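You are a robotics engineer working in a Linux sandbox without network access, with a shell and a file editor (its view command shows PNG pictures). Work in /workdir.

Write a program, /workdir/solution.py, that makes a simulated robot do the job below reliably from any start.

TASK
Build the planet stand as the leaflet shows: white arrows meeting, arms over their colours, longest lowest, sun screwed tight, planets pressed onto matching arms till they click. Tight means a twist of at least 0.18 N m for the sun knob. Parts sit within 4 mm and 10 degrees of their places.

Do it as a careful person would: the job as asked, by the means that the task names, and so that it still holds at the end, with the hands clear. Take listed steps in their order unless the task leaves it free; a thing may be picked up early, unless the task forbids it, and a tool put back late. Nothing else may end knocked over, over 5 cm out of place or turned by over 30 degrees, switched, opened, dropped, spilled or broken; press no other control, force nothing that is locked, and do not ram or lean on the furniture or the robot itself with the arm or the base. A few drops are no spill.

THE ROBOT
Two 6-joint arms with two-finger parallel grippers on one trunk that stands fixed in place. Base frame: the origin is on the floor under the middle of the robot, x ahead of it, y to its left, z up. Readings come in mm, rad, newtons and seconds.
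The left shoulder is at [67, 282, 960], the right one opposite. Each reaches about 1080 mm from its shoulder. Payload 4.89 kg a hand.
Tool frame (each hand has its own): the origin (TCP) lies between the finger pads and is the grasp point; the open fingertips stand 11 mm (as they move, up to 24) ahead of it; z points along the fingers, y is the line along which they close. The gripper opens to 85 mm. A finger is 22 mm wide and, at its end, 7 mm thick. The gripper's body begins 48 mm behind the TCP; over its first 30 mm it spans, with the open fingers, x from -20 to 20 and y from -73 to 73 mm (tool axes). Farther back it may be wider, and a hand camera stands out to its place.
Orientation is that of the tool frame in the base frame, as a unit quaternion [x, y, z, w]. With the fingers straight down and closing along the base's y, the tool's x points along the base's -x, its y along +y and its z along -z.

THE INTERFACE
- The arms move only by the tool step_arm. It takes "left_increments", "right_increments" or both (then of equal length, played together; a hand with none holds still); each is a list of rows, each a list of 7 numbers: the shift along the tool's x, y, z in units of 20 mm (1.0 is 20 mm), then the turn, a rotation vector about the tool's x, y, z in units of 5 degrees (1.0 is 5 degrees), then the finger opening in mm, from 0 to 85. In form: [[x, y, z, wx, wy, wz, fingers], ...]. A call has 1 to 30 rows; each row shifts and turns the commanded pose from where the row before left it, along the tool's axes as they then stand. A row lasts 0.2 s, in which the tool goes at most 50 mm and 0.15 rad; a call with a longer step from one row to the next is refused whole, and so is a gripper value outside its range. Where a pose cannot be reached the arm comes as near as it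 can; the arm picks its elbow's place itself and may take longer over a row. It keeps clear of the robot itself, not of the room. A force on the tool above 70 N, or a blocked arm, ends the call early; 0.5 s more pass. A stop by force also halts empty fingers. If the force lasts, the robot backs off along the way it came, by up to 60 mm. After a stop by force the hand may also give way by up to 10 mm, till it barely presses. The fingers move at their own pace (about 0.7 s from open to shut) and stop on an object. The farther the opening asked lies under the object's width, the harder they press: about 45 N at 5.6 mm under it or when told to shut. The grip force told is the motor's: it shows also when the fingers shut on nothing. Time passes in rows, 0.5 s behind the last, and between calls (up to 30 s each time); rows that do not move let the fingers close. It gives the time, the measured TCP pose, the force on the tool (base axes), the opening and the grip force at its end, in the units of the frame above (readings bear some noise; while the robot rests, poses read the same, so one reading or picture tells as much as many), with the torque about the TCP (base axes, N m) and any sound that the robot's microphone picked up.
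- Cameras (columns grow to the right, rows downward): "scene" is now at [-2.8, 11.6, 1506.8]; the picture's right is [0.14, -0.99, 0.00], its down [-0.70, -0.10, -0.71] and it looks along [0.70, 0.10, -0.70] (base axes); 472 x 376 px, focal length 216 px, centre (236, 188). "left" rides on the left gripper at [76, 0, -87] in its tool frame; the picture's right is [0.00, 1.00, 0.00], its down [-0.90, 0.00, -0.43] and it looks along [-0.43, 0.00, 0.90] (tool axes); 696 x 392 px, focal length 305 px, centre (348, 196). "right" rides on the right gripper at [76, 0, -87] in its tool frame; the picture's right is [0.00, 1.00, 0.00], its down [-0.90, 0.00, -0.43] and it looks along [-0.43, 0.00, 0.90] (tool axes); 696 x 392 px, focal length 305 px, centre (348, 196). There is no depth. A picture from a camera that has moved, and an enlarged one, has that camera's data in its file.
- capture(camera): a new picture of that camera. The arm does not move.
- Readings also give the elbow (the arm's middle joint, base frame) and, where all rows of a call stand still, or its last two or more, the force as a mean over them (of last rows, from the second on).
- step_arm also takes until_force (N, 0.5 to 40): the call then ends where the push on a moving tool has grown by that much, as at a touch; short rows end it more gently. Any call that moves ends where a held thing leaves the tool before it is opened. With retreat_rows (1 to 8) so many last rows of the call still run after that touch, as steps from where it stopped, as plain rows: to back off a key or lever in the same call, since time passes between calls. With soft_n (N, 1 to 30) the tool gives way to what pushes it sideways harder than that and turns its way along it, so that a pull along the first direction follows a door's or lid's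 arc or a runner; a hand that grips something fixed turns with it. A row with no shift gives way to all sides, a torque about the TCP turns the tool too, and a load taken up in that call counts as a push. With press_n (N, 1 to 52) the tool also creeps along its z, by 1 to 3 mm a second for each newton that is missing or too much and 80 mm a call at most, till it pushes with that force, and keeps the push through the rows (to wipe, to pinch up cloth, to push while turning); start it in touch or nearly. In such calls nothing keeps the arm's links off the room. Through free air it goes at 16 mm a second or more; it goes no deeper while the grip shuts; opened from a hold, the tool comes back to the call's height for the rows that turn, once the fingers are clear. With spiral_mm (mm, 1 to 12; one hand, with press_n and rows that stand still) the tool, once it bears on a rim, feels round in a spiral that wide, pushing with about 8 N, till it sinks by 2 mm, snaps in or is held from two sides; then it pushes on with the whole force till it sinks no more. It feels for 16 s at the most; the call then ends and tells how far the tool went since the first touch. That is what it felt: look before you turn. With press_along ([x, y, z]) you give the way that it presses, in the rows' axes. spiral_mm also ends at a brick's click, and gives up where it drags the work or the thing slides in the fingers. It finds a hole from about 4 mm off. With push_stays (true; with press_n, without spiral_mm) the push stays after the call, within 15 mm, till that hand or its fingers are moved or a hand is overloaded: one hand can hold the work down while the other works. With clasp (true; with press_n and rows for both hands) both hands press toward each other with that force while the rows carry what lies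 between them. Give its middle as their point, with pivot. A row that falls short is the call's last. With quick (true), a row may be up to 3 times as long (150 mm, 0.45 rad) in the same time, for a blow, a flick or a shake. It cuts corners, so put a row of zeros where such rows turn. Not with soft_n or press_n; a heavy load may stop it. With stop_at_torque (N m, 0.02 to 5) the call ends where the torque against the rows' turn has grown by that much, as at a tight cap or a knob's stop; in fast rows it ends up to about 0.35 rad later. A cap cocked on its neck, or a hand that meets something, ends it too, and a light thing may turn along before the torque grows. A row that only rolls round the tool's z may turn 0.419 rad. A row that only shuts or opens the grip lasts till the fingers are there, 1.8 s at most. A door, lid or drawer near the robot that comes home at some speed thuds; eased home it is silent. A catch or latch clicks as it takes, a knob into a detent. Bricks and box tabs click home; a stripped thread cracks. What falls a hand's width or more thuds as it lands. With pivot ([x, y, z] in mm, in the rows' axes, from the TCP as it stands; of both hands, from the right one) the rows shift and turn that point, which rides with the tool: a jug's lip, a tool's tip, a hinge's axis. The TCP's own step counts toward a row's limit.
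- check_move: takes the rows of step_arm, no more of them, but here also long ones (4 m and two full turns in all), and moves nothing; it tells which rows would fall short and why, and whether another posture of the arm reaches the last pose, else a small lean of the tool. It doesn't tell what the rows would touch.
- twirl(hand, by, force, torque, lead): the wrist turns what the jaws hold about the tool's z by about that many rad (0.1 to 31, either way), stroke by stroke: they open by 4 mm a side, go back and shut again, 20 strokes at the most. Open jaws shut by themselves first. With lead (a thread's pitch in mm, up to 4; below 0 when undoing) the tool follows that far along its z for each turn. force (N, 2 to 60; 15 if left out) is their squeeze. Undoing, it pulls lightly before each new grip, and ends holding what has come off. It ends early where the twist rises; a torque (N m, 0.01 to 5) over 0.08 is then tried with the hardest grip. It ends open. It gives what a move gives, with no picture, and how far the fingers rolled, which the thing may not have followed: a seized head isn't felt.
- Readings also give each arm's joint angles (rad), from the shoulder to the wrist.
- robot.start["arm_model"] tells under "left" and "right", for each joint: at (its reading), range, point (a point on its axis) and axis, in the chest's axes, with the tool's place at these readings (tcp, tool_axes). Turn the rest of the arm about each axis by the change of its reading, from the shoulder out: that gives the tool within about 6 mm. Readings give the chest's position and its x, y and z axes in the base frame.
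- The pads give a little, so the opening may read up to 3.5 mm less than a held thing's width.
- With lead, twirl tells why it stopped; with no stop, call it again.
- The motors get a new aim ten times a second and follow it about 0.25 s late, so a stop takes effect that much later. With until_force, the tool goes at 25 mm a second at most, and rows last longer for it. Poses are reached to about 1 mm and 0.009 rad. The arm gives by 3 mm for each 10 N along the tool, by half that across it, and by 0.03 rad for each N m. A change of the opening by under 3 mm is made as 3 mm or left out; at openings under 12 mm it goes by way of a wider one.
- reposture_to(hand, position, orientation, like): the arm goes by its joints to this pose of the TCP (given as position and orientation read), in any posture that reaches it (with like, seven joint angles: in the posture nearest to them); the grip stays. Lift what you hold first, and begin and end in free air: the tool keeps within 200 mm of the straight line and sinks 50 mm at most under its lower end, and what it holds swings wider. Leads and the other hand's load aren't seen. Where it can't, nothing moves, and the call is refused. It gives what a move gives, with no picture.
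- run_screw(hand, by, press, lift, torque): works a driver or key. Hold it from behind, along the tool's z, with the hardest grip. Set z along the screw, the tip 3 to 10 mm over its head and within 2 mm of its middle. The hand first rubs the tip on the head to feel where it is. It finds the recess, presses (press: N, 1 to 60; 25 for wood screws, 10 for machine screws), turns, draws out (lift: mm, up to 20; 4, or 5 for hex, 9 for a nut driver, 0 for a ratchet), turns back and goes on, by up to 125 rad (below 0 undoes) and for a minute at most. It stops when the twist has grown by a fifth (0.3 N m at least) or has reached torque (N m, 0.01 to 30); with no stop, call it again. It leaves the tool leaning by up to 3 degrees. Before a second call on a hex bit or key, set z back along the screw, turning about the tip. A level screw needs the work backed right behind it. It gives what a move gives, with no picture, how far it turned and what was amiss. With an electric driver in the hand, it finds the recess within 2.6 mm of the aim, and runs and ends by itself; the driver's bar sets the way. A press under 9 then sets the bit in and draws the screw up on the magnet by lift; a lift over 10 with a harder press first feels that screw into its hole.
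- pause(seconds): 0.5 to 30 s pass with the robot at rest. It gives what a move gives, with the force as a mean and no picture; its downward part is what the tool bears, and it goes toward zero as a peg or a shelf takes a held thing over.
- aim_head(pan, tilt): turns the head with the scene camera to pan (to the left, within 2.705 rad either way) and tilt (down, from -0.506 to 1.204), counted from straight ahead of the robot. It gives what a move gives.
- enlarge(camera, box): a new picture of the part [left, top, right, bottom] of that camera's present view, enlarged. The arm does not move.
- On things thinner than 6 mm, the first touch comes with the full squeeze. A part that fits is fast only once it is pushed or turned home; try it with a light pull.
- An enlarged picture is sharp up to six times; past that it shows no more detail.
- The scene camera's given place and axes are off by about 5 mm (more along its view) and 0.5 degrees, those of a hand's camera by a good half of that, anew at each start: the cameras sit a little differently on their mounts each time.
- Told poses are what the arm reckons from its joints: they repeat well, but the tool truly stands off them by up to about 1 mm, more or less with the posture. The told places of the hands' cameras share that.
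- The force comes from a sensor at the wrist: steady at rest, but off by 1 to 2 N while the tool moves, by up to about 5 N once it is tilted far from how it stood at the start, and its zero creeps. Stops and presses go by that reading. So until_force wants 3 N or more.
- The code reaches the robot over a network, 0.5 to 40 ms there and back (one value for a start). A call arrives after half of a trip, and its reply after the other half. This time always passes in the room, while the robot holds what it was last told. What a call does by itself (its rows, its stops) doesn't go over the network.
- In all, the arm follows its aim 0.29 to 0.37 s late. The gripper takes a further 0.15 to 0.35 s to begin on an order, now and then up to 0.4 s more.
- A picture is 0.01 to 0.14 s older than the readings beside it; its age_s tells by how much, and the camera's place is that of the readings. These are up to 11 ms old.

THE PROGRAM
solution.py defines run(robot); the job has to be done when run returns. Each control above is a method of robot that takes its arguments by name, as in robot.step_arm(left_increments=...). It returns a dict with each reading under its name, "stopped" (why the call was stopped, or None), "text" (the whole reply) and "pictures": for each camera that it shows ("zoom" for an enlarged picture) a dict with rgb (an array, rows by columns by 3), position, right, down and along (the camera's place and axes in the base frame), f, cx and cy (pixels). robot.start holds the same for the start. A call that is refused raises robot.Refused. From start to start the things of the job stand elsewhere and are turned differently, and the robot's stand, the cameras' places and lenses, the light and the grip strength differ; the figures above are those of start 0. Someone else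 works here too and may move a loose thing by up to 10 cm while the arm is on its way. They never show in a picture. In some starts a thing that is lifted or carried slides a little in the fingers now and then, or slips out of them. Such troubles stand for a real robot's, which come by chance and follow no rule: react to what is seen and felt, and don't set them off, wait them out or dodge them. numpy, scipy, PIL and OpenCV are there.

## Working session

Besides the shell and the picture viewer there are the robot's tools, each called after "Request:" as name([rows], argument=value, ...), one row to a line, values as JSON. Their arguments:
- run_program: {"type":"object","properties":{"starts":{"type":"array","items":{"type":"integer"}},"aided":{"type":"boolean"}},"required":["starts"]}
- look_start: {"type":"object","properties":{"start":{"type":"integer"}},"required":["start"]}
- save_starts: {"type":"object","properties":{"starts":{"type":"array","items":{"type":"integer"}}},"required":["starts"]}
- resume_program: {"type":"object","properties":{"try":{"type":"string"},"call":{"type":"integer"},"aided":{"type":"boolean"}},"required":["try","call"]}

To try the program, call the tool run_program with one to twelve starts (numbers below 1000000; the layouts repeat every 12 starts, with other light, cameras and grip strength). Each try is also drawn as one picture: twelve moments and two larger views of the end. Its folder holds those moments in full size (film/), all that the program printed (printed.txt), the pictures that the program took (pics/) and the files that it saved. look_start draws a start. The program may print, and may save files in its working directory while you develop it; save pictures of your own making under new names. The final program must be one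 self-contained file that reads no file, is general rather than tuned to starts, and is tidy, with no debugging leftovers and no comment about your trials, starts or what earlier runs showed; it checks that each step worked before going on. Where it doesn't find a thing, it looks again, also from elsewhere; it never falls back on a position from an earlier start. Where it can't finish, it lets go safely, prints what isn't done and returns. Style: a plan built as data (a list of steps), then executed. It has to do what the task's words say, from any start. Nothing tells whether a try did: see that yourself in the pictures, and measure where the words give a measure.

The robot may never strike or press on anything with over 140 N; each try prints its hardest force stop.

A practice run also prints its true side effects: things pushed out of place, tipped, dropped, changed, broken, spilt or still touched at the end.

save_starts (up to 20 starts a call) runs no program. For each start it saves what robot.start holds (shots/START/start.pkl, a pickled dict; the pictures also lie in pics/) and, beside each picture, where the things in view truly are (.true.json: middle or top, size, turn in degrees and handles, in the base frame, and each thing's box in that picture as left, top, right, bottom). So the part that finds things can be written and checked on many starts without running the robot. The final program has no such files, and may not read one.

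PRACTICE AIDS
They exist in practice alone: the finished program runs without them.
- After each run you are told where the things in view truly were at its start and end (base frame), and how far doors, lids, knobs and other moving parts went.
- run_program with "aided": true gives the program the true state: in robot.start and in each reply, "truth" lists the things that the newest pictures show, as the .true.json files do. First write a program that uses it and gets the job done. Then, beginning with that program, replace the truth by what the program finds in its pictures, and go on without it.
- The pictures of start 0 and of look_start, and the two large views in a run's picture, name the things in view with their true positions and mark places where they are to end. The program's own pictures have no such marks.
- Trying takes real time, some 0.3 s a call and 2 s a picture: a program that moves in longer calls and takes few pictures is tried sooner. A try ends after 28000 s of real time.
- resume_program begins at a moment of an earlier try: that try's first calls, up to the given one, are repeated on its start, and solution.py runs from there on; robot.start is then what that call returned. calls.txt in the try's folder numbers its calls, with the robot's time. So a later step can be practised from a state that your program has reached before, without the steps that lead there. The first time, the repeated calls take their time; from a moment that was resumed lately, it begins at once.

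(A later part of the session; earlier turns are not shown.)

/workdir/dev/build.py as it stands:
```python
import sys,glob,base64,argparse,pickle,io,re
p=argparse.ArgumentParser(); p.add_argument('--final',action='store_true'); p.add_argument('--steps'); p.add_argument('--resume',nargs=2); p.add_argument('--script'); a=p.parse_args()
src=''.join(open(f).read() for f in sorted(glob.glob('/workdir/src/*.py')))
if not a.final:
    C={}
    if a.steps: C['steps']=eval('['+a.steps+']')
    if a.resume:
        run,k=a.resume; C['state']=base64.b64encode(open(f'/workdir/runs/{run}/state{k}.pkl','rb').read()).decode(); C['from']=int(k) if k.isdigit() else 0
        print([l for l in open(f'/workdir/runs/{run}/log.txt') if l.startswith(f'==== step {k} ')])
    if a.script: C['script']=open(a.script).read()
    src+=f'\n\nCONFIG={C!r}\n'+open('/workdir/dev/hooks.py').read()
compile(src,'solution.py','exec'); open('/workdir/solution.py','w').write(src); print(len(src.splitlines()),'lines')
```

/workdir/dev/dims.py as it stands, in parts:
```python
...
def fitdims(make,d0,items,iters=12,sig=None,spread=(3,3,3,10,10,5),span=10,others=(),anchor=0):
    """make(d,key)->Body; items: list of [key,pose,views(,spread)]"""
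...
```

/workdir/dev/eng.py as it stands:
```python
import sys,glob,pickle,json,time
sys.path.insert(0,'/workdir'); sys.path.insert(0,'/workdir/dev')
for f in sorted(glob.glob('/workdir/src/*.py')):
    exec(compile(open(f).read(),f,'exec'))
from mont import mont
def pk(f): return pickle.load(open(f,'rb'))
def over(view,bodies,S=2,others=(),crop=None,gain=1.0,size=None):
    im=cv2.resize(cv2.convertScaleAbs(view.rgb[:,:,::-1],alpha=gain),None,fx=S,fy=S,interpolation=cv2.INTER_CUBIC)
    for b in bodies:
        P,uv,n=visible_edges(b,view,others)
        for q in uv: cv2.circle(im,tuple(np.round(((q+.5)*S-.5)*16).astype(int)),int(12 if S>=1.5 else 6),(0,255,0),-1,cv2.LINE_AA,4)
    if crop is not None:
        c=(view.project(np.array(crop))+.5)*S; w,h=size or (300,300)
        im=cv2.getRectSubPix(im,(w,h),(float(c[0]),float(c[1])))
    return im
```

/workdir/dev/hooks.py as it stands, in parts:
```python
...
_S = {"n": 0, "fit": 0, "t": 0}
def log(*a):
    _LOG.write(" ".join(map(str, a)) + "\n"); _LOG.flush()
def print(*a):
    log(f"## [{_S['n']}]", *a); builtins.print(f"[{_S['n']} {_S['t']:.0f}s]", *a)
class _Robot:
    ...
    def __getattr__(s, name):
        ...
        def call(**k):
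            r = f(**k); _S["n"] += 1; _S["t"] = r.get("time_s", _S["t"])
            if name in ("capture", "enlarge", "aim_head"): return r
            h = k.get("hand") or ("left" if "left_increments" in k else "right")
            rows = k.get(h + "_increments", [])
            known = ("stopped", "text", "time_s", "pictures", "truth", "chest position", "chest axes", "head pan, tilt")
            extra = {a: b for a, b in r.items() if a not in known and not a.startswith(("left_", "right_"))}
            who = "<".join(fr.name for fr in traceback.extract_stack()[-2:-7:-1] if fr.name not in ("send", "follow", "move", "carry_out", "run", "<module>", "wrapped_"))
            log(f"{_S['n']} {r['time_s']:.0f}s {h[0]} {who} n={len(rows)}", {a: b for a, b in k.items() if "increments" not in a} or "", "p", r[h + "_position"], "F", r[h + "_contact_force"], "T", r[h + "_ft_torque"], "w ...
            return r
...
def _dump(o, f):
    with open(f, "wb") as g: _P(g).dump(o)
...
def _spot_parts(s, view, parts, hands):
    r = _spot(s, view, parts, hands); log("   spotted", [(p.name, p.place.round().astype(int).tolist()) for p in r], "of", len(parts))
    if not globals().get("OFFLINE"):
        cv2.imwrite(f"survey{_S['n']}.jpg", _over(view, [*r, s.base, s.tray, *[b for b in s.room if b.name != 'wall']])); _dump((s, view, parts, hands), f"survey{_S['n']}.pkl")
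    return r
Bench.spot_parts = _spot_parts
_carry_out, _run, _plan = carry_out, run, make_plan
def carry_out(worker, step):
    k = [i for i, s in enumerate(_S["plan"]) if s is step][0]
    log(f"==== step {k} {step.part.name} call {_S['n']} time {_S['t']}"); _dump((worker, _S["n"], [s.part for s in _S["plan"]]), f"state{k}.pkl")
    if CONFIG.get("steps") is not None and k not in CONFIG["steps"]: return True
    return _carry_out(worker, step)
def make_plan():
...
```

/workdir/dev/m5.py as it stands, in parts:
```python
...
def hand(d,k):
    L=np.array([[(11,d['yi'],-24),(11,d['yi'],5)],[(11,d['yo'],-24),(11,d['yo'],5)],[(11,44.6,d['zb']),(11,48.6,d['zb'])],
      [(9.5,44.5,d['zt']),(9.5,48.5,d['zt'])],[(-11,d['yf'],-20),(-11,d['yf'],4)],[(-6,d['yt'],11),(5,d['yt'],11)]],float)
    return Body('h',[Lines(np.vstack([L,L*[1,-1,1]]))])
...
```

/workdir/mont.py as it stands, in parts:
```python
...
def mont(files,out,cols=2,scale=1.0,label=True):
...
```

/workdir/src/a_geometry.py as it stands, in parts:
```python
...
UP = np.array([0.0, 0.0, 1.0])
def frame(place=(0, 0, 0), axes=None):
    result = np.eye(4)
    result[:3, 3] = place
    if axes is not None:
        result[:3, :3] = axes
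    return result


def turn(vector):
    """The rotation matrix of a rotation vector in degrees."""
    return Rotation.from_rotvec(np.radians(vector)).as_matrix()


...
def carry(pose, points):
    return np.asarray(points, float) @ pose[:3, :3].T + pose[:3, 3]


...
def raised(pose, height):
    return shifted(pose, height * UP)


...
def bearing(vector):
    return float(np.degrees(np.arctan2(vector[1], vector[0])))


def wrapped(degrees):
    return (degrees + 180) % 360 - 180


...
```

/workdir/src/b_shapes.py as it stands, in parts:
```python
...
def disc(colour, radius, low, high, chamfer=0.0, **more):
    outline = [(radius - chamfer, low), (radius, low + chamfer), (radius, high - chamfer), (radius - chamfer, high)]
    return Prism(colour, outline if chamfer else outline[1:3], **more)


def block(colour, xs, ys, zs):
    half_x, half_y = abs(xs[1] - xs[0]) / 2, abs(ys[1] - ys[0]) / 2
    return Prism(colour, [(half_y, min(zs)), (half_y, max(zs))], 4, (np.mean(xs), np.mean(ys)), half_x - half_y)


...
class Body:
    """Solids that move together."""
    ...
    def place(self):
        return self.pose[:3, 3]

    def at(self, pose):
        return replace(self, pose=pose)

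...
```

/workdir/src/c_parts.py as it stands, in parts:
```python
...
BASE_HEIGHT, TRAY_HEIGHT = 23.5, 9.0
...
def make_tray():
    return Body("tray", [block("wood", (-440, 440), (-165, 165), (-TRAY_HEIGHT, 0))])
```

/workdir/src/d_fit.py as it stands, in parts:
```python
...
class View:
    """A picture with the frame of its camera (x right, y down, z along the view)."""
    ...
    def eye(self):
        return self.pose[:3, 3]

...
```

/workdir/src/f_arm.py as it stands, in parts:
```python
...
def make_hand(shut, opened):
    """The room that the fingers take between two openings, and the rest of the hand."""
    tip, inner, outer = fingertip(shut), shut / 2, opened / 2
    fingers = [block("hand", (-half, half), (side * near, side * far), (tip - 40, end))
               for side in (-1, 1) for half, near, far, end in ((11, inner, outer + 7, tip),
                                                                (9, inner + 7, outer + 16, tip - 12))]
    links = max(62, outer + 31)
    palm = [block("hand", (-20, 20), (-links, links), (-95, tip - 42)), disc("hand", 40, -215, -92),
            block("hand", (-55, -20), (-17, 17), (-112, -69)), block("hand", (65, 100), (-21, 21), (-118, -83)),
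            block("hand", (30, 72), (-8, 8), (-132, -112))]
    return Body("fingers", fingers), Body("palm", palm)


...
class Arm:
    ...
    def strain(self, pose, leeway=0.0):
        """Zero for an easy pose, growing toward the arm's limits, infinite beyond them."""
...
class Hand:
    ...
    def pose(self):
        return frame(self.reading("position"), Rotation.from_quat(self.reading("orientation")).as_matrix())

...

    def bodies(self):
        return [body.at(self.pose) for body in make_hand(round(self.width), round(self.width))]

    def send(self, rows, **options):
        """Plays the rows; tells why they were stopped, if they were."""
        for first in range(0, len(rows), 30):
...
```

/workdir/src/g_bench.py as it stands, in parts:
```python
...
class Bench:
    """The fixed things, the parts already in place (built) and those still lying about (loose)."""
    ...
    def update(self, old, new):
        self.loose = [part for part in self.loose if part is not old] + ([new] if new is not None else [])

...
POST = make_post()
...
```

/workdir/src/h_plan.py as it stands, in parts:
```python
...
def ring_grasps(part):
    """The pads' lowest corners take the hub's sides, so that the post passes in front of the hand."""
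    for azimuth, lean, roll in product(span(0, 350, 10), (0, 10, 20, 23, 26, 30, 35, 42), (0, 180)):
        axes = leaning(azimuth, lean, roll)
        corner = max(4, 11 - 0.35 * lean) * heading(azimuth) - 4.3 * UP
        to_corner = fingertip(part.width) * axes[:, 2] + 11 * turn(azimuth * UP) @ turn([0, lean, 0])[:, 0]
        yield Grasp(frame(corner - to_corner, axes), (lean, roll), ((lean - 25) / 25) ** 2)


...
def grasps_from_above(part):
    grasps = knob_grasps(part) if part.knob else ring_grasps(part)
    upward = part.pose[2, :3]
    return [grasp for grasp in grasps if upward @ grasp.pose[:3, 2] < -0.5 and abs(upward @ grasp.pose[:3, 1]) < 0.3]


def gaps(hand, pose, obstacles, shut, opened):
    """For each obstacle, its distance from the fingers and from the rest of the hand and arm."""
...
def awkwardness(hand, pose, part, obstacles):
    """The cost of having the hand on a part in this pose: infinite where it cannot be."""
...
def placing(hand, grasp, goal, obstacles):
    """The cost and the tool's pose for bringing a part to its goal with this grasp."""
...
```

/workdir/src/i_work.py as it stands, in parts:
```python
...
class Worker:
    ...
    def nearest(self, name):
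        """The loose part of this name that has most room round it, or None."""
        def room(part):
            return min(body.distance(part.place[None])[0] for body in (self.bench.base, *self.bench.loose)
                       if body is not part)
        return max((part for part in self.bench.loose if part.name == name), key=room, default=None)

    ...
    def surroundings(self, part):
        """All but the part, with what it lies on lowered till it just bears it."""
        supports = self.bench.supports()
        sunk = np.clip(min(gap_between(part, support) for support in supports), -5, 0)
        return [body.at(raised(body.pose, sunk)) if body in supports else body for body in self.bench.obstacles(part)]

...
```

```bash
cd /workdir; cat dev/t2.py dev/t3.py; ls runs/010_start8/pics | head -30
```

```text
from eng import *
for s in(1,3):
  for h in('left','right'):
    st=pk(f'shots/{s}/start.pkl'); A=Arm(st['arm_model'][h],np.array(st['chest position']))
    if s==1: print(vars(A))
    for k in(2,5):
        p=pk(f'runs/009_start{s}/p_{h}_arrow{k}.pkl')['state']; T=frame(p[h+'_position'],Rotation.from_quat(p[h+'_orientation']).as_matrix())
        q=np.degrees(p[h+'_joint angles']); print(A.posture(T)[0].round(1),[round(x,1) for x in(q[0],q[1]+q[3]-q[4],q[5]-90,q[6])],A.links(T)[0].round(),p[h+'_elbow'],round(A.strain(T),2))
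# wall
ims=[]
for s in range(12):
    v=View(pk(f'shots/{s}/start.pkl')['pictures']['scene'])
for s in(1,3,5,8):
    v=View(pk(f'runs/008_start{s}/p_scene.pkl')); im=cv2.resize(v.rgb[:,:,::-1].astype(np.uint8),None,fx=3,fy=3,interpolation=cv2.INTER_CUBIC)
    y0=135 if s==8 else 35
    for dy,c in((600,(0,255,0)),(650,(0,255,255)),(700,(0,0,255))):
        for z in(0,740):
            uv=(v.project(np.array([[600,y0+dy,z],[1400,y0+dy,z]]))+.5)*3; cv2.line(im,tuple(uv[0].astype(int)),tuple(uv[1].astype(int)),c,1)
    ims.append(im[350:1000,250:700])
mont(ims,'v/a.png',4)
# offline planner test from truth
from eng import *
from c1 import truth
class FakeRobot:
    def __init__(s,st): s.start=st
def entry_height(goal): pass
000_left.json
000_left.png
000_right.json
000_right.png
000_scene.json
000_scene.png
003_zoom.json
003_zoom.png
004_zoom.json
004_zoom.png
008_zoom.json
008_zoom.png
009_zoom.json
009_zoom.png
011_zoom.json
011_zoom.png
012_zoom.json
012_zoom.png
013_zoom.json
013_zoom.png
014_zoom.json
014_zoom.png
015_zoom.json
015_zoom.png
016_zoom.json
016_zoom.png
```

```bash
cd /workdir; cat runs/010_start8/pics/011_zoom.json; cat > dev/t4.py <<'E'
from dims import *
from PIL import Image
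import io
def load(f):
    u=pickle.Unpickler(open(f,'rb')); u.persistent_load=lambda n: None if n=='ROBOT' else globals()[n]
    return u.load()
def asview(d):
    v=View.__new__(View); v.__dict__.update(d); v.rgb=v.rgb.astype(np.float32)
    logs=np.log(cv2.GaussianBlur(v.rgb,(0,0),.8)+25); v.tones=logs@np.array([[0.33,1.5,0],[0.33,-1.5,1.2],[0.33,0,-1.2]],np.float32); return v
if __name__=='__main__':
  ims=[]
  for s in (0,1,3,8):
    name,body,views,a,res=load(f'runs/010_start{s}/fits/003.pkl'); v=asview(views[0]); base=res[0]
    mid=carry(base.pose,(0,38,-BASE_HEIGHT))
    mk=lambda d,k: Body('tray',[block('wood',(-d['x'],d['x']),(-d['y'],d['y']),(-d['h'],0))])
    it=[[0,frame(mid,turn(90*UP)),[v],(8,8,0.001,0.001,0.001,1)]]
    d=fitdims(mk,dict(x=420,y=162,h=9),it,sig=dict(x=10,y=10,h=2),span=16,others=[base,POST.at(base.pose)])
    print(s,base.place.round(1),bearing(base.pose[:3,0]),it[0][1][:3,3]-base.place,bearing(it[0][1][:3,0]))
    ims.append(over(v,[mk(d,0).at(it[0][1])],1,others=[base])[300:720,250:1250])
  mont(ims[::3],'v/a.png',1)
E
python3 dev/t4.py
```

```text
{"position": [-0.2, 4.4, 1510.5], "right": [0.0514, -0.9987, 0.0], "down": [-0.6729, -0.0346, -0.7389], "along": [0.7379, 0.038, -0.6738], "f": 964.1, "cx": 708.0, "cy": 376.0, "age_s": 0.118}{'x': (421.53, 0.54), 'y': (161.21, 0.27), 'h': (-0.0, 1.71)} inl 0.98
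0 [860.8  92.  775.5] 89.35184983023066 [-41.33238602   1.8249237  -23.49999937] 89.47217105636295
{'x': (420.74, 0.26), 'y': (160.13, 0.22), 'h': (-0.0, 0.35)} inl 0.97
1 [864.4  34.8 760.9] 90.42147672715991 [-41.2547045   -1.29291046 -23.49999884] 90.71808657396738
{'x': (421.19, 0.37), 'y': (161.45, 0.27), 'h': (0.0, 0.92)} inl 0.92
3 [869.5  22.4 776.3] 89.09658365651026 [-41.18352006  -3.36367003 -23.49999751] 90.30598747866831
{'x': (421.15, 0.21), 'y': (160.11, 0.2), 'h': (-0.0, 0.31)} inl 0.95
8 [908.4 130.7 766.2] 88.21948497835359 [-41.17146213  -0.26122709 -23.49999848] 89.81552491837132
```

```bash
cd /workdir; sed -i 's/block("wood", (-440, 440), (-165, 165)/block("wood", (-420, 420), (-160, 160)/' src/c_parts.py; python3 dev/build.py --steps 0,1,2,16
```

```text
1518 lines
```

Request:
run_program(starts=[0])

```text
start 0: the program ran to its end; ended at 54 s after 41 calls; force stops 0; side effects: none; picture: runs/011_start0/film.png
truly, at the start (base frame, mm): zodiac dial middle [861.0, 295.0, 755.0], turned -8.0 degrees; blue planet arm middle [768.0, -117.0, 764.0], turned 91.0 degrees; brass spacer middle [699.0, -225.0, 754.0], turned 130.0 degrees; orange planet arm middle [882.0, -161.0, 764.0], turned -94.0 degrees; brass spacer middle [993.0, -338.0, 745.0], turned 138.0 degrees; red planet arm middle [661.0, 45.0, 764.0], turned 169.0 degrees; brass spacer middle [926.0, -294.0, 754.0], turned 18.0 degrees; green planet arm middle [690.0, 205.0, 764.0], turned 96.0 degrees; brass spacer middle [698.0, -90.0, 754.0], turned 161.0 degrees; grey planet arm middle [938.0, -114.0, 764.0], turned -75.0 degrees; brass spacer middle [773.0, -249.0, 754.0], turned 114.0 degrees; blue planet middle [681.0, 424.0, 765.0], turned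 -90.0 degrees; orange planet middle [893.0, 531.0, 757.0], turned 67.0 degrees; green planet middle [862.0, 493.0, 762.0], turned 3.0 degrees; grey planet middle [893.0, 423.0, 760.0], turned -149.0 degrees; sun knob middle [686.0, 335.0, 768.0], turned 95.0 degrees
truly, at the end (base frame, mm): zodiac dial middle [861.0, 295.0, 755.0], turned -8.0 degrees; blue planet arm middle [768.0, -117.0, 764.0], turned 91.0 degrees; brass spacer middle [699.0, -225.0, 754.0], turned 130.0 degrees; orange planet arm middle [882.0, -161.0, 764.0], turned -94.0 degrees; brass spacer middle [993.0, -338.0, 745.0], turned 138.0 degrees; red planet arm middle [661.0, 45.0, 764.0], turned 169.0 degrees; brass spacer middle [926.0, -294.0, 754.0], turned 18.0 degrees; green planet arm middle [690.0, 205.0, 764.0], turned 96.0 degrees; brass spacer middle [698.0, -90.0, 754.0], turned 161.0 degrees; grey planet arm middle [938.0, -114.0, 764.0], turned -75.0 degrees; brass spacer middle [773.0, -249.0, 754.0], turned 114.0 degrees; blue planet middle [681.0, 424.0, 765.0], turned -90.0 degrees; orange planet middle [893.0, 531.0, 757.0], turned 67.0 degrees; green planet middle [862.0, 493.0, 762.0], turned 3.0 degrees; grey planet middle [893.0, 423.0, 760.0], turned -149.0 degrees; sun knob middle [686.0, 335.0, 768.0], turned 95.0 degrees
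[22 22s] dial: the dial is not where it was seen
[31 36s] dial: the dial is not where it was seen
[40 49s] dial: the dial is not where it was seen
```

```bash
cd /workdir; cut -c1-200 runs/011_start0/log.txt | sed 's/{"[lr].* joints allow.*//' | head -60; ls runs/011_start0 runs/011_start0/fits
```

```text
1 2s l get_ready n=7  p [399.8, 409.9, 1089.7] F [0.1, 0.1, -0.2] T [0.0, 0.01, -0.01] w 85.1  
2 3s l rest<get_ready n=1  p [400.1, 409.7, 1089.9] F [0.3, -0.3, 0.2] T [0.05, 0.03, -0.02] w 85.1  
   fit1 calibrate finger marks q=1.00 at [ 400.91  409.09 1088.22] d [ 0.94 -0.29 -1.74] rot [ 0.    0.02 -0.05] tilt 179.9 yaw 179.9
5 6s r get_ready n=10  p [399.5, -410.2, 1090.4] F [0.2, -0.1, 0.4] T [0.03, 0.04, -0.01] w 85.1  
6 6s r rest<get_ready n=1  p [399.8, -409.9, 1090.4] F [0.2, 0.0, 0.5] T [0.01, 0.04, -0.01] w 85.1  
   fit2 calibrate finger marks q=0.91 at [ 399.61 -409.28 1094.35] d [-0.76  0.45  4.99] rot [-0.08  0.    0.06] tilt 179.9 yaw 179.9
   fit3 find_base base q=0.88 at [860.84  91.97 775.55] d [-1.16  1.97  2.05] rot [-0.    0.    2.36] tilt 0.0 yaw 89.4
   fit4 find_fixtures tray q=0.86 at [818.53  92.42 752.05] d [-2.31 -0.01 -0.  ] rot [ 0.   -0.    0.16] tilt 0.0 yaw 89.5
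16 14s l travel<go_and_look<measure_base n=17  p [807.8, 134.8, 972.0] F [0.1, -1.2, 1.2] T [0.18, 0.04, 0.05] w 85.1  
   fit5 measure_base base q=0.81 at [860.    83.57 771.76] d [-0.84 -8.41 -3.78] rot [-0.    0.    0.44] tilt 0.0 yaw 89.8
   fit6 measure_base base q=0.81 at [859.63  84.03 773.1 ] d [-0.37  0.46  1.34] rot [-0.    0.    0.19] tilt 0.0 yaw 90.0
   fit7 find_fixtures tray q=0.86 at [817.32  84.47 749.6 ] d [-2.31  0.43  0.  ] rot [ 0.   -0.   -0.46] tilt 0.0 yaw 89.5
   spotted [('dial', [864, 297, 758]), ('blue arm', [761, -178, 755]), ('orange arm', [880, -114, 755]), ('red arm', [701, 35, 755]), ('green arm', [686, 171, 755]), ('grey arm', [932, -92, 755]), ('s
==== step 0 dial call 19 time 13.7
20 21s l travel<go_and_look<locate n=7  p [853.6, 295.4, 849.3] F [-0.2, -0.4, 0.1] T [0.06, -0.04, 0.0] w 85.1  
21 22s l settle<travel n=1  p [854.5, 296.5, 849.2] F [0.1, 0.1, 0.3] T [-0.01, 0.01, -0.02] w 85.1  
   fit8 look_round tray q=0.91 at [817.27  82.64 749.6 ] d [-0.04 -1.83  0.  ] rot [-0.    0.    0.25] tilt 0.0 yaw 89.8
## [22] dial: the dial is not where it was seen
23 27s l travel<park<survey n=18  p [399.9, 411.3, 1089.3] F [0.2, -0.3, 0.2] T [0.03, 0.02, -0.02] w 85.1  
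   spotted [('dial', [864, 298, 758]), ('blue arm', [761, -177, 755]), ('orange arm', [884, -114, 755]), ('red arm', [701, 35, 755]), ('green arm', [686, 171, 755]), ('grey arm', [932, -90, 755]), ('s
30 36s l travel<go_and_look<locate n=18  p [854.0, 299.2, 850.6] F [-0.3, -0.2, 0.2] T [0.02, -0.04, -0.02] w 85.1  
   fit9 look_round tray q=0.77 at [817.88  82.74 749.6 ] d [ 0.6  0.1 -0. ] rot [-0.    0.    0.11] tilt 0.0 yaw 89.9
## [31] dial: the dial is not where it was seen
32 40s l travel<park<survey n=18  p [400.2, 411.1, 1089.6] F [0.4, -0.1, 0.2] T [0.04, 0.06, -0.01] w 85.1  
   spotted [('dial', [864, 298, 758]), ('blue arm', [762, -177, 755]), ('orange arm', [881, -114, 755]), ('red arm', [700, 36, 755]), ('green arm', [685, 171, 755]), ('grey arm', [933, -90, 755]), ('s
39 49s l travel<go_and_look<locate n=18  p [854.9, 300.0, 849.3] F [0.2, 0.1, 0.4] T [-0.01, 0.04, 0.01] w 85.1  
   fit10 look_round tray q=0.77 at [817.97  82.79 749.6 ] d [0.09 0.05 0.  ] rot [-0.    0.    0.01] tilt 0.0 yaw 89.9
## [40] dial: the dial is not where it was seen
41 54s l travel<park n=18  p [399.8, 409.6, 1090.4] F [-0.1, -0.2, -0.2] T [0.03, 0.01, -0.01] w 85.1  
==== end 41 53.6
runs/011_start0:
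calls.txt
film
film.png
fits
log.txt
pics
printed.txt
solution.py
state0.pkl
survey19.jpg
survey19.pkl
survey29.jpg
survey29.pkl
survey38.jpg
survey38.pkl

runs/011_start0/fits:
001.pkl
001_calibrate_finger_marks.jpg
002.pkl
002_calibrate_finger_marks.jpg
003.pkl
003_find_base_base.jpg
004_find_fixtures_tray.jpg
005.pkl
005_measure_base_base.jpg
006.pkl
006_measure_base_base.jpg
007_find_fixtures_tray.jpg
008_look_round_tray.jpg
009_look_round_tray.jpg
010_look_round_tray.jpg
```

View /workdir/runs/011_start0/fits/008_look_round_tray.jpg

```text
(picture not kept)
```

```bash
cd /workdir; python3 - <<'E'
import re
p='src/f_arm.py'; s=open(p).read()
s=s.replace('''    def bodies(self):
        return [body.at(self.pose) for body in make_hand(round(self.width), round(self.width))]
''','''    def bodies(self):
        """What the hand's own camera sees of the hand."""
        fingers, palm = make_hand(round(self.width), round(self.width))
        return [fingers.at(self.pose), replace(palm, solids=palm.solids[:1], pose=self.pose)]
''')
open(p,'w').write(s)
p='dev/hooks.py'; s=open(p).read()
s=s.replace("Bench.spot_parts = _spot_parts\n",'''Bench.spot_parts = _spot_parts
_round = Bench.look_round
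def _look_round(s, view, part, hand):
    if not globals().get("OFFLINE"): _dump((s, view, part, hand), f"round{_S['n']}.pkl")
    return _round(s, view, part, hand)
Bench.look_round = _look_round
''')
s=s.replace('''if a not in known and not a.startswith(("left_", "right_"))}''','''if a not in known and not a.startswith(("left", "right"))}''')
s=s.replace('''"of", len(parts))''','''"of", len(parts), "missing", [p.name for p in parts if sum(q.name == p.name for q in r) < sum(q.name == p.name for q in parts)])''')
s=s.replace('''log("   spotted", [(p.name, p.place.round().astype(int).tolist()) for p in r], ''','''log("   spotted", len(r), ''')
open(p,'w').write(s)
E
cat > dev/t5.py <<'E'
from t4 import *
from PIL import Image
w,n,parts=load('runs/011_start0/state0.pkl') if False else (None,None,None)
b,view,parts,hands=(None,)*4
E
cat > dev/ld.py <<'E'
from dims import *
import io
from PIL import Image
def load(f):
    u=pickle.Unpickler(open(f,'rb')); u.persistent_load=lambda n: None if n=='ROBOT' else globals()[n]
    return u.load()
def asview(d):
    v=View.__new__(View); v.__dict__.update(d); v.rgb=v.rgb.astype(np.float32)
    logs=np.log(cv2.GaussianBlur(v.rgb,(0,0),.8)+25); v.tones=logs@np.array([[0.33,1.5,0],[0.33,-1.5,1.2],[0.33,0,-1.2]],np.float32); return v
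def picview(f,corr=np.eye(4)):
    d=json.load(open(f[:-4]+'.json')); d['rgb']=np.array(Image.open(f).convert('RGB')); return View(d,corr)
np.set_printoptions(precision=2,suppress=True,linewidth=200)
E
rm dev/t5.py; python3 dev/build.py --steps 0,1,2,16
```

```text
1525 lines
```

Request:
run_program(starts=[0])

```text
start 0: the program ran to its end; ended at 40 s after 30 calls; force stops 0; side effects: none; picture: runs/012_start0/film.png
truly, at the start (base frame, mm): zodiac dial middle [861.0, 295.0, 755.0], turned -8.0 degrees; blue planet arm middle [768.0, -117.0, 764.0], turned 91.0 degrees; brass spacer middle [699.0, -225.0, 754.0], turned 130.0 degrees; orange planet arm middle [882.0, -161.0, 764.0], turned -94.0 degrees; brass spacer middle [993.0, -338.0, 745.0], turned 138.0 degrees; red planet arm middle [661.0, 45.0, 764.0], turned 169.0 degrees; brass spacer middle [926.0, -294.0, 754.0], turned 18.0 degrees; green planet arm middle [690.0, 205.0, 764.0], turned 96.0 degrees; brass spacer middle [698.0, -90.0, 754.0], turned 161.0 degrees; grey planet arm middle [938.0, -114.0, 764.0], turned -75.0 degrees; brass spacer middle [773.0, -249.0, 754.0], turned 114.0 degrees; blue planet middle [681.0, 424.0, 765.0], turned -90.0 degrees; orange planet middle [893.0, 531.0, 757.0], turned 67.0 degrees; green planet middle [862.0, 493.0, 762.0], turned 3.0 degrees; grey planet middle [893.0, 423.0, 760.0], turned -149.0 degrees; sun knob middle [686.0, 335.0, 768.0], turned 95.0 degrees
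truly, at the end (base frame, mm): zodiac dial middle [861.0, 295.0, 755.0], turned -8.0 degrees; blue planet arm middle [768.0, -117.0, 764.0], turned 91.0 degrees; brass spacer middle [699.0, -225.0, 754.0], turned 130.0 degrees; orange planet arm middle [882.0, -161.0, 764.0], turned -94.0 degrees; brass spacer middle [993.0, -338.0, 745.0], turned 138.0 degrees; red planet arm middle [661.0, 45.0, 764.0], turned 169.0 degrees; brass spacer middle [926.0, -294.0, 754.0], turned 18.0 degrees; green planet arm middle [690.0, 205.0, 764.0], turned 96.0 degrees; brass spacer middle [698.0, -90.0, 754.0], turned 161.0 degrees; grey planet arm middle [938.0, -114.0, 764.0], turned -75.0 degrees; brass spacer middle [773.0, -249.0, 754.0], turned 114.0 degrees; blue planet middle [681.0, 424.0, 765.0], turned -90.0 degrees; orange planet middle [893.0, 531.0, 757.0], turned 67.0 degrees; red planet middle [789.0, 491.0, 761.0], turned -77.0 degrees; green planet middle [862.0, 493.0, 762.0], turned 3.0 degrees; grey planet middle [893.0, 423.0, 760.0], turned -149.0 degrees
[22 25s] dial: no grasp for the dial
[25 29s] dial: no grasp for the dial
[28 33s] dial: no grasp for the dial
```

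```bash
cd /workdir; sed -n '14,24p' runs/012_start0/log.txt | cut -c1-200; cat > dev/p1.py <<'E'
from ld import *
w,n,parts=load('runs/012_start0/state0.pkl'); b=w.bench
name,body,views,a,res=load(sorted(glob.glob('runs/012_start0/fits/0*.pkl'))[-1]); part=res[0]; b.update(w.nearest('dial'),part)
goal=parts[0].at(b.base.pose@parts[0].pose); obs=w.surroundings(part); print([o.name for o in obs])
h=w.hands[0]
gs=[g for g in grasps_from_above(part) if g.style==(26,0)]
for g in gs[::3]:
    p=part.pose@g.pose; q=goal.pose@g.pose
    rest=Body('rest',part.solids[1:],part.pose)
    G=gaps(h,p,obs+[rest],36,46); i=G.argmin(0); nm=[o.name for o in obs+[rest]]
    rest=Body('rest',part.solids[1:],goal.pose)
    G2=gaps(h,q,obs+[rest],36,46); j=G2.argmin(0)
    print(round(h.arm.strain(p),2),G.min(0),nm[i[0]],nm[i[1]],'|',round(h.arm.strain(q),2),round(h.arm.strain(raised(q,141)),2),G2.min(0),nm[j[0]],nm[j[1]])
E
python3 dev/p1.py
```

```text
==== step 0 dial call 19 time 13.4
20 25s l travel<go_and_look<locate n=7  p [853.2, 297.0, 849.0] F [0.3, -0.1, 0.1] T [0.02, 0.04, 0.01] w 85.1  
   fit8 look_round tray q=0.86 at [817.72  82.57 749.42] d [-0.06 -1.71  0.  ] rot [-0.    0.    0.27] tilt 0.0 yaw 89.8
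   fit9 locate dial q=0.90 at [861.63 294.35 755.78] d [-1.57 -1.59 -1.64] rot [-0.26 -0.54  4.06] tilt 0.6 yaw 172.1
   grasp dial goal inf None None 2.2s
## [22] dial: no grasp for the dial
23 29s l travel<go_and_look<locate n=1  p [852.2, 293.9, 847.8] F [0.0, -0.3, 0.1] T [0.03, 0.01, 0.0] w 85.1  
   fit10 look_round tray q=0.87 at [817.73  82.15 749.42] d [ 0.01 -0.42  0.  ] rot [-0.    0.    0.09] tilt 0.0 yaw 89.9
   fit11 locate dial q=0.92 at [861.54 294.38 755.53] d [-1.34 -1.22 -1.89] rot [-0.25 -0.55  4.07] tilt 0.6 yaw 172.1
   grasp dial goal inf None None 2.1s
## [25] dial: no grasp for the dial
['table', 'tray', 'base', 'post', 'leaflet', 'wall', 'blue arm', 'orange arm', 'red arm', 'green arm', 'grey arm', 'sun', 'orange planet', 'blue planet', 'green planet', 'red planet', 'spacer', 'spacer', 'spacer', 'spacer', 'spacer', 'grey planet']
inf [ 0.7  26.52] rest rest | 0.02 0.02 [ 0.7  -8.45] rest post
0.0 [ 0.7  26.43] rest rest | 0.01 0.01 [ 0.7  -8.86] rest post
0.01 [ 0.7  26.52] rest rest | 0.11 0.11 [ 0.7  -8.45] rest post
0.03 [ 0.7  26.52] rest rest | 0.19 0.19 [ 0.7  -8.86] rest post
0.08 [ 0.7  26.52] rest rest | 0.01 0.01 [ 0.7  -8.45] rest post
inf [ 0.7  26.43] rest rest | 0.03 0.18 [ 0.7  -8.86] rest post
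inf [ 0.7  26.52] rest rest | inf inf [ 0.7  -8.45] rest post
inf [ 0.7  26.52] rest rest | inf inf [ 0.7  -8.86] rest post
0.08 [ 0.7  26.52] rest rest | inf inf [ 0.7  -8.45] rest post
0.02 [ 0.7  26.52] rest rest | inf inf [ 0.7  -8.86] rest post
0.02 [ 0.7  26.52] rest rest | inf inf [ 0.7  -8.45] rest post
0.01 [ 0.7  26.52] rest rest | 0.3 inf [ 0.7  -8.86] rest post
```

```bash
cd /workdir; cat >> dev/p1.py <<'E'
print()
for g in grasps_from_above(part):
    q=goal.pose@g.pose
    if abs(wrapped(bearing(-q[:3,2])-180))>2: continue
    p=part.pose@g.pose
    G=gaps(h,p,obs+[Body('rest',part.solids[1:],part.pose)],36,46); i=G.argmin(0)
    G2=gaps(h,q,obs+[Body('rest',part.solids[1:],goal.pose)],36,46); j=G2.argmin(0)
    print(g.style,round(h.arm.strain(p),2),G.min(0),nm[i[0]],nm[i[1]],'|',round(h.arm.strain(q),2),round(h.arm.strain(raised(q,141)),2),G2.min(0),nm[j[0]],nm[j[1]], placing(h,g.pose,goal,obs)[0],awkwardness(h,p,part,obs))
E
python3 dev/p1.py | tail -n 16
```

```text
0.01 [ 0.7  26.52] rest rest | 0.3 inf [ 0.7  -8.86] rest post

(10, 0) 0.0 [ 0.7  35.38] rest rest | 0.19 0.19 [  0.7  -19.45] rest post inf 1.8941870612250284
(10, 180) 0.0 [ 0.7  35.38] rest rest | 0.0 0.0 [  0.7  -19.45] rest post inf 1.8941442536007136
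(20, 0) 0.01 [ 0.7  30.03] rest rest | 0.19 0.19 [  0.7 -13.5] rest post inf 1.9217726675365838
(20, 180) 0.01 [ 0.7  30.03] rest rest | 0.0 0.0 [  0.7 -17. ] rest post inf 1.9220090201498423
(23, 0) 0.02 [ 0.7  28.28] rest rest | 0.19 0.19 [  0.7  -10.56] rest post inf 1.939989149813538
(23, 180) 0.02 [ 0.7  28.28] rest rest | 0.0 0.0 [  0.7 -17. ] rest post inf 1.949272686756365
(26, 0) 0.03 [ 0.7  26.52] rest rest | 0.19 0.19 [ 0.7  -8.86] rest post inf 1.9667395207293408
(26, 180) 0.03 [ 0.7  26.52] rest rest | 0.0 0.0 [  0.7  -14.22] rest post inf 1.990447547068392
(30, 0) 0.04 [ 0.7  24.23] rest rest | 0.2 0.2 [ 0.7  -5.96] rest post inf 2.0223403238267843
(30, 180) 0.04 [ 0.7  20.76] rest base | 0.0 0.0 [ 0.7  -7.52] rest post inf 2.1118301880121497
(35, 0) 0.08 [ 0.7  21.51] rest rest | 0.21 0.21 [ 0.7  -3.66] rest post inf 2.1546478098754127
(35, 180) 0.08 [ 0.7  14.99] rest base | 0.0 0.0 [ 0.7  -3.66] rest post inf 2.384644453117077
(42, 0) 0.17 [0.7  8.18] rest post | 0.23 0.23 [0.7  1.85] rest post inf 3.1736701104648013
(42, 180) 0.17 [0.7  0.29] rest base | 0.0 0.0 [0.7  1.85] rest post inf inf
```

```bash
cd /workdir; python3 - <<'E'
p='src/f_arm.py'; s=open(p).read()
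old=s[s.index('    fingers = [block("hand"'):s.index('    return Body("fingers"')]
new='''    wide = max(62, outer + 31)
    fingers = [block("hand", (-half, half), (side * near, side * far), (tip - 40, end))
               for side in (-1, 1) for half, near, far, end in ((11, inner, outer + 7, tip),
                                                                (9, inner + 7, outer + 16, tip - 12))]
    palm = [block("hand", (-20, 20), (side * inner, side * wide), (-46, tip - 42)) for side in (-1, 1)]
    palm += [block("hand", (-20, 20), (-wide, wide), (-95, -45)), disc("hand", 40, -215, -92),
             block("hand", (-55, -20), (-17, 17), (-112, -69)), block("hand", (65, 100), (-21, 21), (-118, -83)),
             block("hand", (30, 72), (-8, 8), (-132, -112))]
'''
s=s.replace(old,new).replace("palm.solids[:1]","palm.solids[:3]")
open(p,'w').write(s)
p='src/h_plan.py'; s=open(p).read()
s=s.replace("(0, 10, 20, 23, 26, 30, 35, 42)","(0, 10, 20, 26, 31, 36, 42)").replace("((lean - 25) / 25) ** 2","((lean - 28) / 25) ** 2")
open(p,'w').write(s)
E
python3 dev/p1.py | tail -n 12;  python3 dev/build.py --steps 0,1,2,16
```

```text
(10, 0) 0.0 [ 0.7  35.38] rest rest | 0.19 0.19 [  0.7  -15.22] rest post inf 1.894187060127447
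(10, 180) 0.0 [ 0.7  35.38] rest rest | 0.0 0.0 [  0.7  -15.22] rest post inf 1.8941442525031322
(20, 0) 0.01 [ 0.7  30.03] rest rest | 0.19 0.19 [ 0.7  -6.56] rest post inf 1.9217726666313975
(20, 180) 0.01 [ 0.7  30.03] rest rest | 0.0 0.0 [  0.7 -17. ] rest post inf 1.9220090192446562
(26, 0) 0.03 [ 0.7  26.52] rest rest | 0.19 0.19 [ 0.7 -0.9] rest post inf 1.9667395200812894
(26, 180) 0.03 [ 0.7  26.52] rest rest | 0.0 0.0 [  0.7  -14.22] rest post inf 1.9904475464203406
(31, 0) 0.05 [ 0.7  23.67] rest rest | 0.2 0.2 [0.7  4.72] rest post 3.748820512431899 2.041126608026642
(31, 180) 0.05 [ 0.7  19.55] rest base | 0.0 0.0 [ 0.7 -6.5] rest post inf 2.1504268680212504
(36, 0) 0.09 [ 0.7  21.14] rest rest | 0.21 0.21 [0.7  8.31] rest post 3.2139183009178045 2.1977951365852135
(36, 180) 0.09 [ 0.7 14.5] rest base | 0.0 0.0 [0.7  1.06] rest post inf 2.4437994966564496
(42, 0) 0.17 [0.7  8.18] rest post | 0.23 0.23 [ 0.7 12. ] rest post 2.9937272752173967 3.173670110464662
(42, 180) 0.17 [0.7  0.29] rest base | 0.0 0.0 [0.7  9.09] rest post 2.578217969031556 inf
1526 lines
```

Request:
run_program(starts=[0])

```text
start 0: the program ran to its end; ended at 211 s after 177 calls; force stops 0; side effects: planet arm blue is still touched; picture: runs/013_start0/film.png
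truly, at the start (base frame, mm): zodiac dial middle [861.0, 295.0, 755.0], turned -8.0 degrees; blue planet arm middle [768.0, -117.0, 764.0], turned 91.0 degrees; brass spacer middle [699.0, -225.0, 754.0], turned 130.0 degrees; orange planet arm middle [882.0, -161.0, 764.0], turned -94.0 degrees; brass spacer middle [993.0, -338.0, 745.0], turned 138.0 degrees; red planet arm middle [661.0, 45.0, 764.0], turned 169.0 degrees; brass spacer middle [926.0, -294.0, 754.0], turned 18.0 degrees; green planet arm middle [690.0, 205.0, 764.0], turned 96.0 degrees; brass spacer middle [698.0, -90.0, 754.0], turned 161.0 degrees; grey planet arm middle [938.0, -114.0, 764.0], turned -75.0 degrees; brass spacer middle [773.0, -249.0, 754.0], turned 114.0 degrees; blue planet middle [681.0, 424.0, 765.0], turned -90.0 degrees; orange planet middle [893.0, 531.0, 757.0], turned 67.0 degrees; green planet middle [862.0, 493.0, 762.0], turned 3.0 degrees; grey planet middle [893.0, 423.0, 760.0], turned -149.0 degrees; sun knob middle [686.0, 335.0, 768.0], turned 95.0 degrees
truly, at the end (base frame, mm): zodiac dial middle [860.0, 85.0, 779.0], turned -90.0 degrees; blue planet arm middle [860.0, 142.0, 800.0], turned 90.0 degrees; brass spacer middle [699.0, -225.0, 754.0], turned 130.0 degrees; orange planet arm middle [882.0, -161.0, 764.0], turned -94.0 degrees; red planet arm middle [661.0, 45.0, 764.0], turned 169.0 degrees; green planet arm middle [690.0, 205.0, 764.0], turned 96.0 degrees; brass spacer middle [698.0, -90.0, 754.0], turned 161.0 degrees; grey planet arm middle [938.0, -114.0, 764.0], turned -75.0 degrees; brass spacer middle [773.0, -249.0, 754.0], turned 114.0 degrees; blue planet middle [680.0, 424.0, 765.0], turned -90.0 degrees; orange planet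 middle [893.0, 531.0, 757.0], turned 67.0 degrees; green planet middle [862.0, 493.0, 762.0], turned 3.0 degrees; sun knob middle [686.0, 335.0, 768.0], turned 95.0 degrees; planet stand base middle [860.0, 85.0, 824.0], turned -90.0 degrees; planet stand board middle [820.0, 85.0, 747.0], turned -90.0 degrees; planet stand leaflet middle [1129.0, 157.0, 873.0], turned -100.0 degrees
[66 81s] seated off by [0.55 0.42 0.03]
[177 211s] blue arm: the blue arm does not go down the post
[177 211s] CRASH  in travel
    raise Trouble("no free way for the arm")
<run_path>.Trouble: no free way for the arm
```

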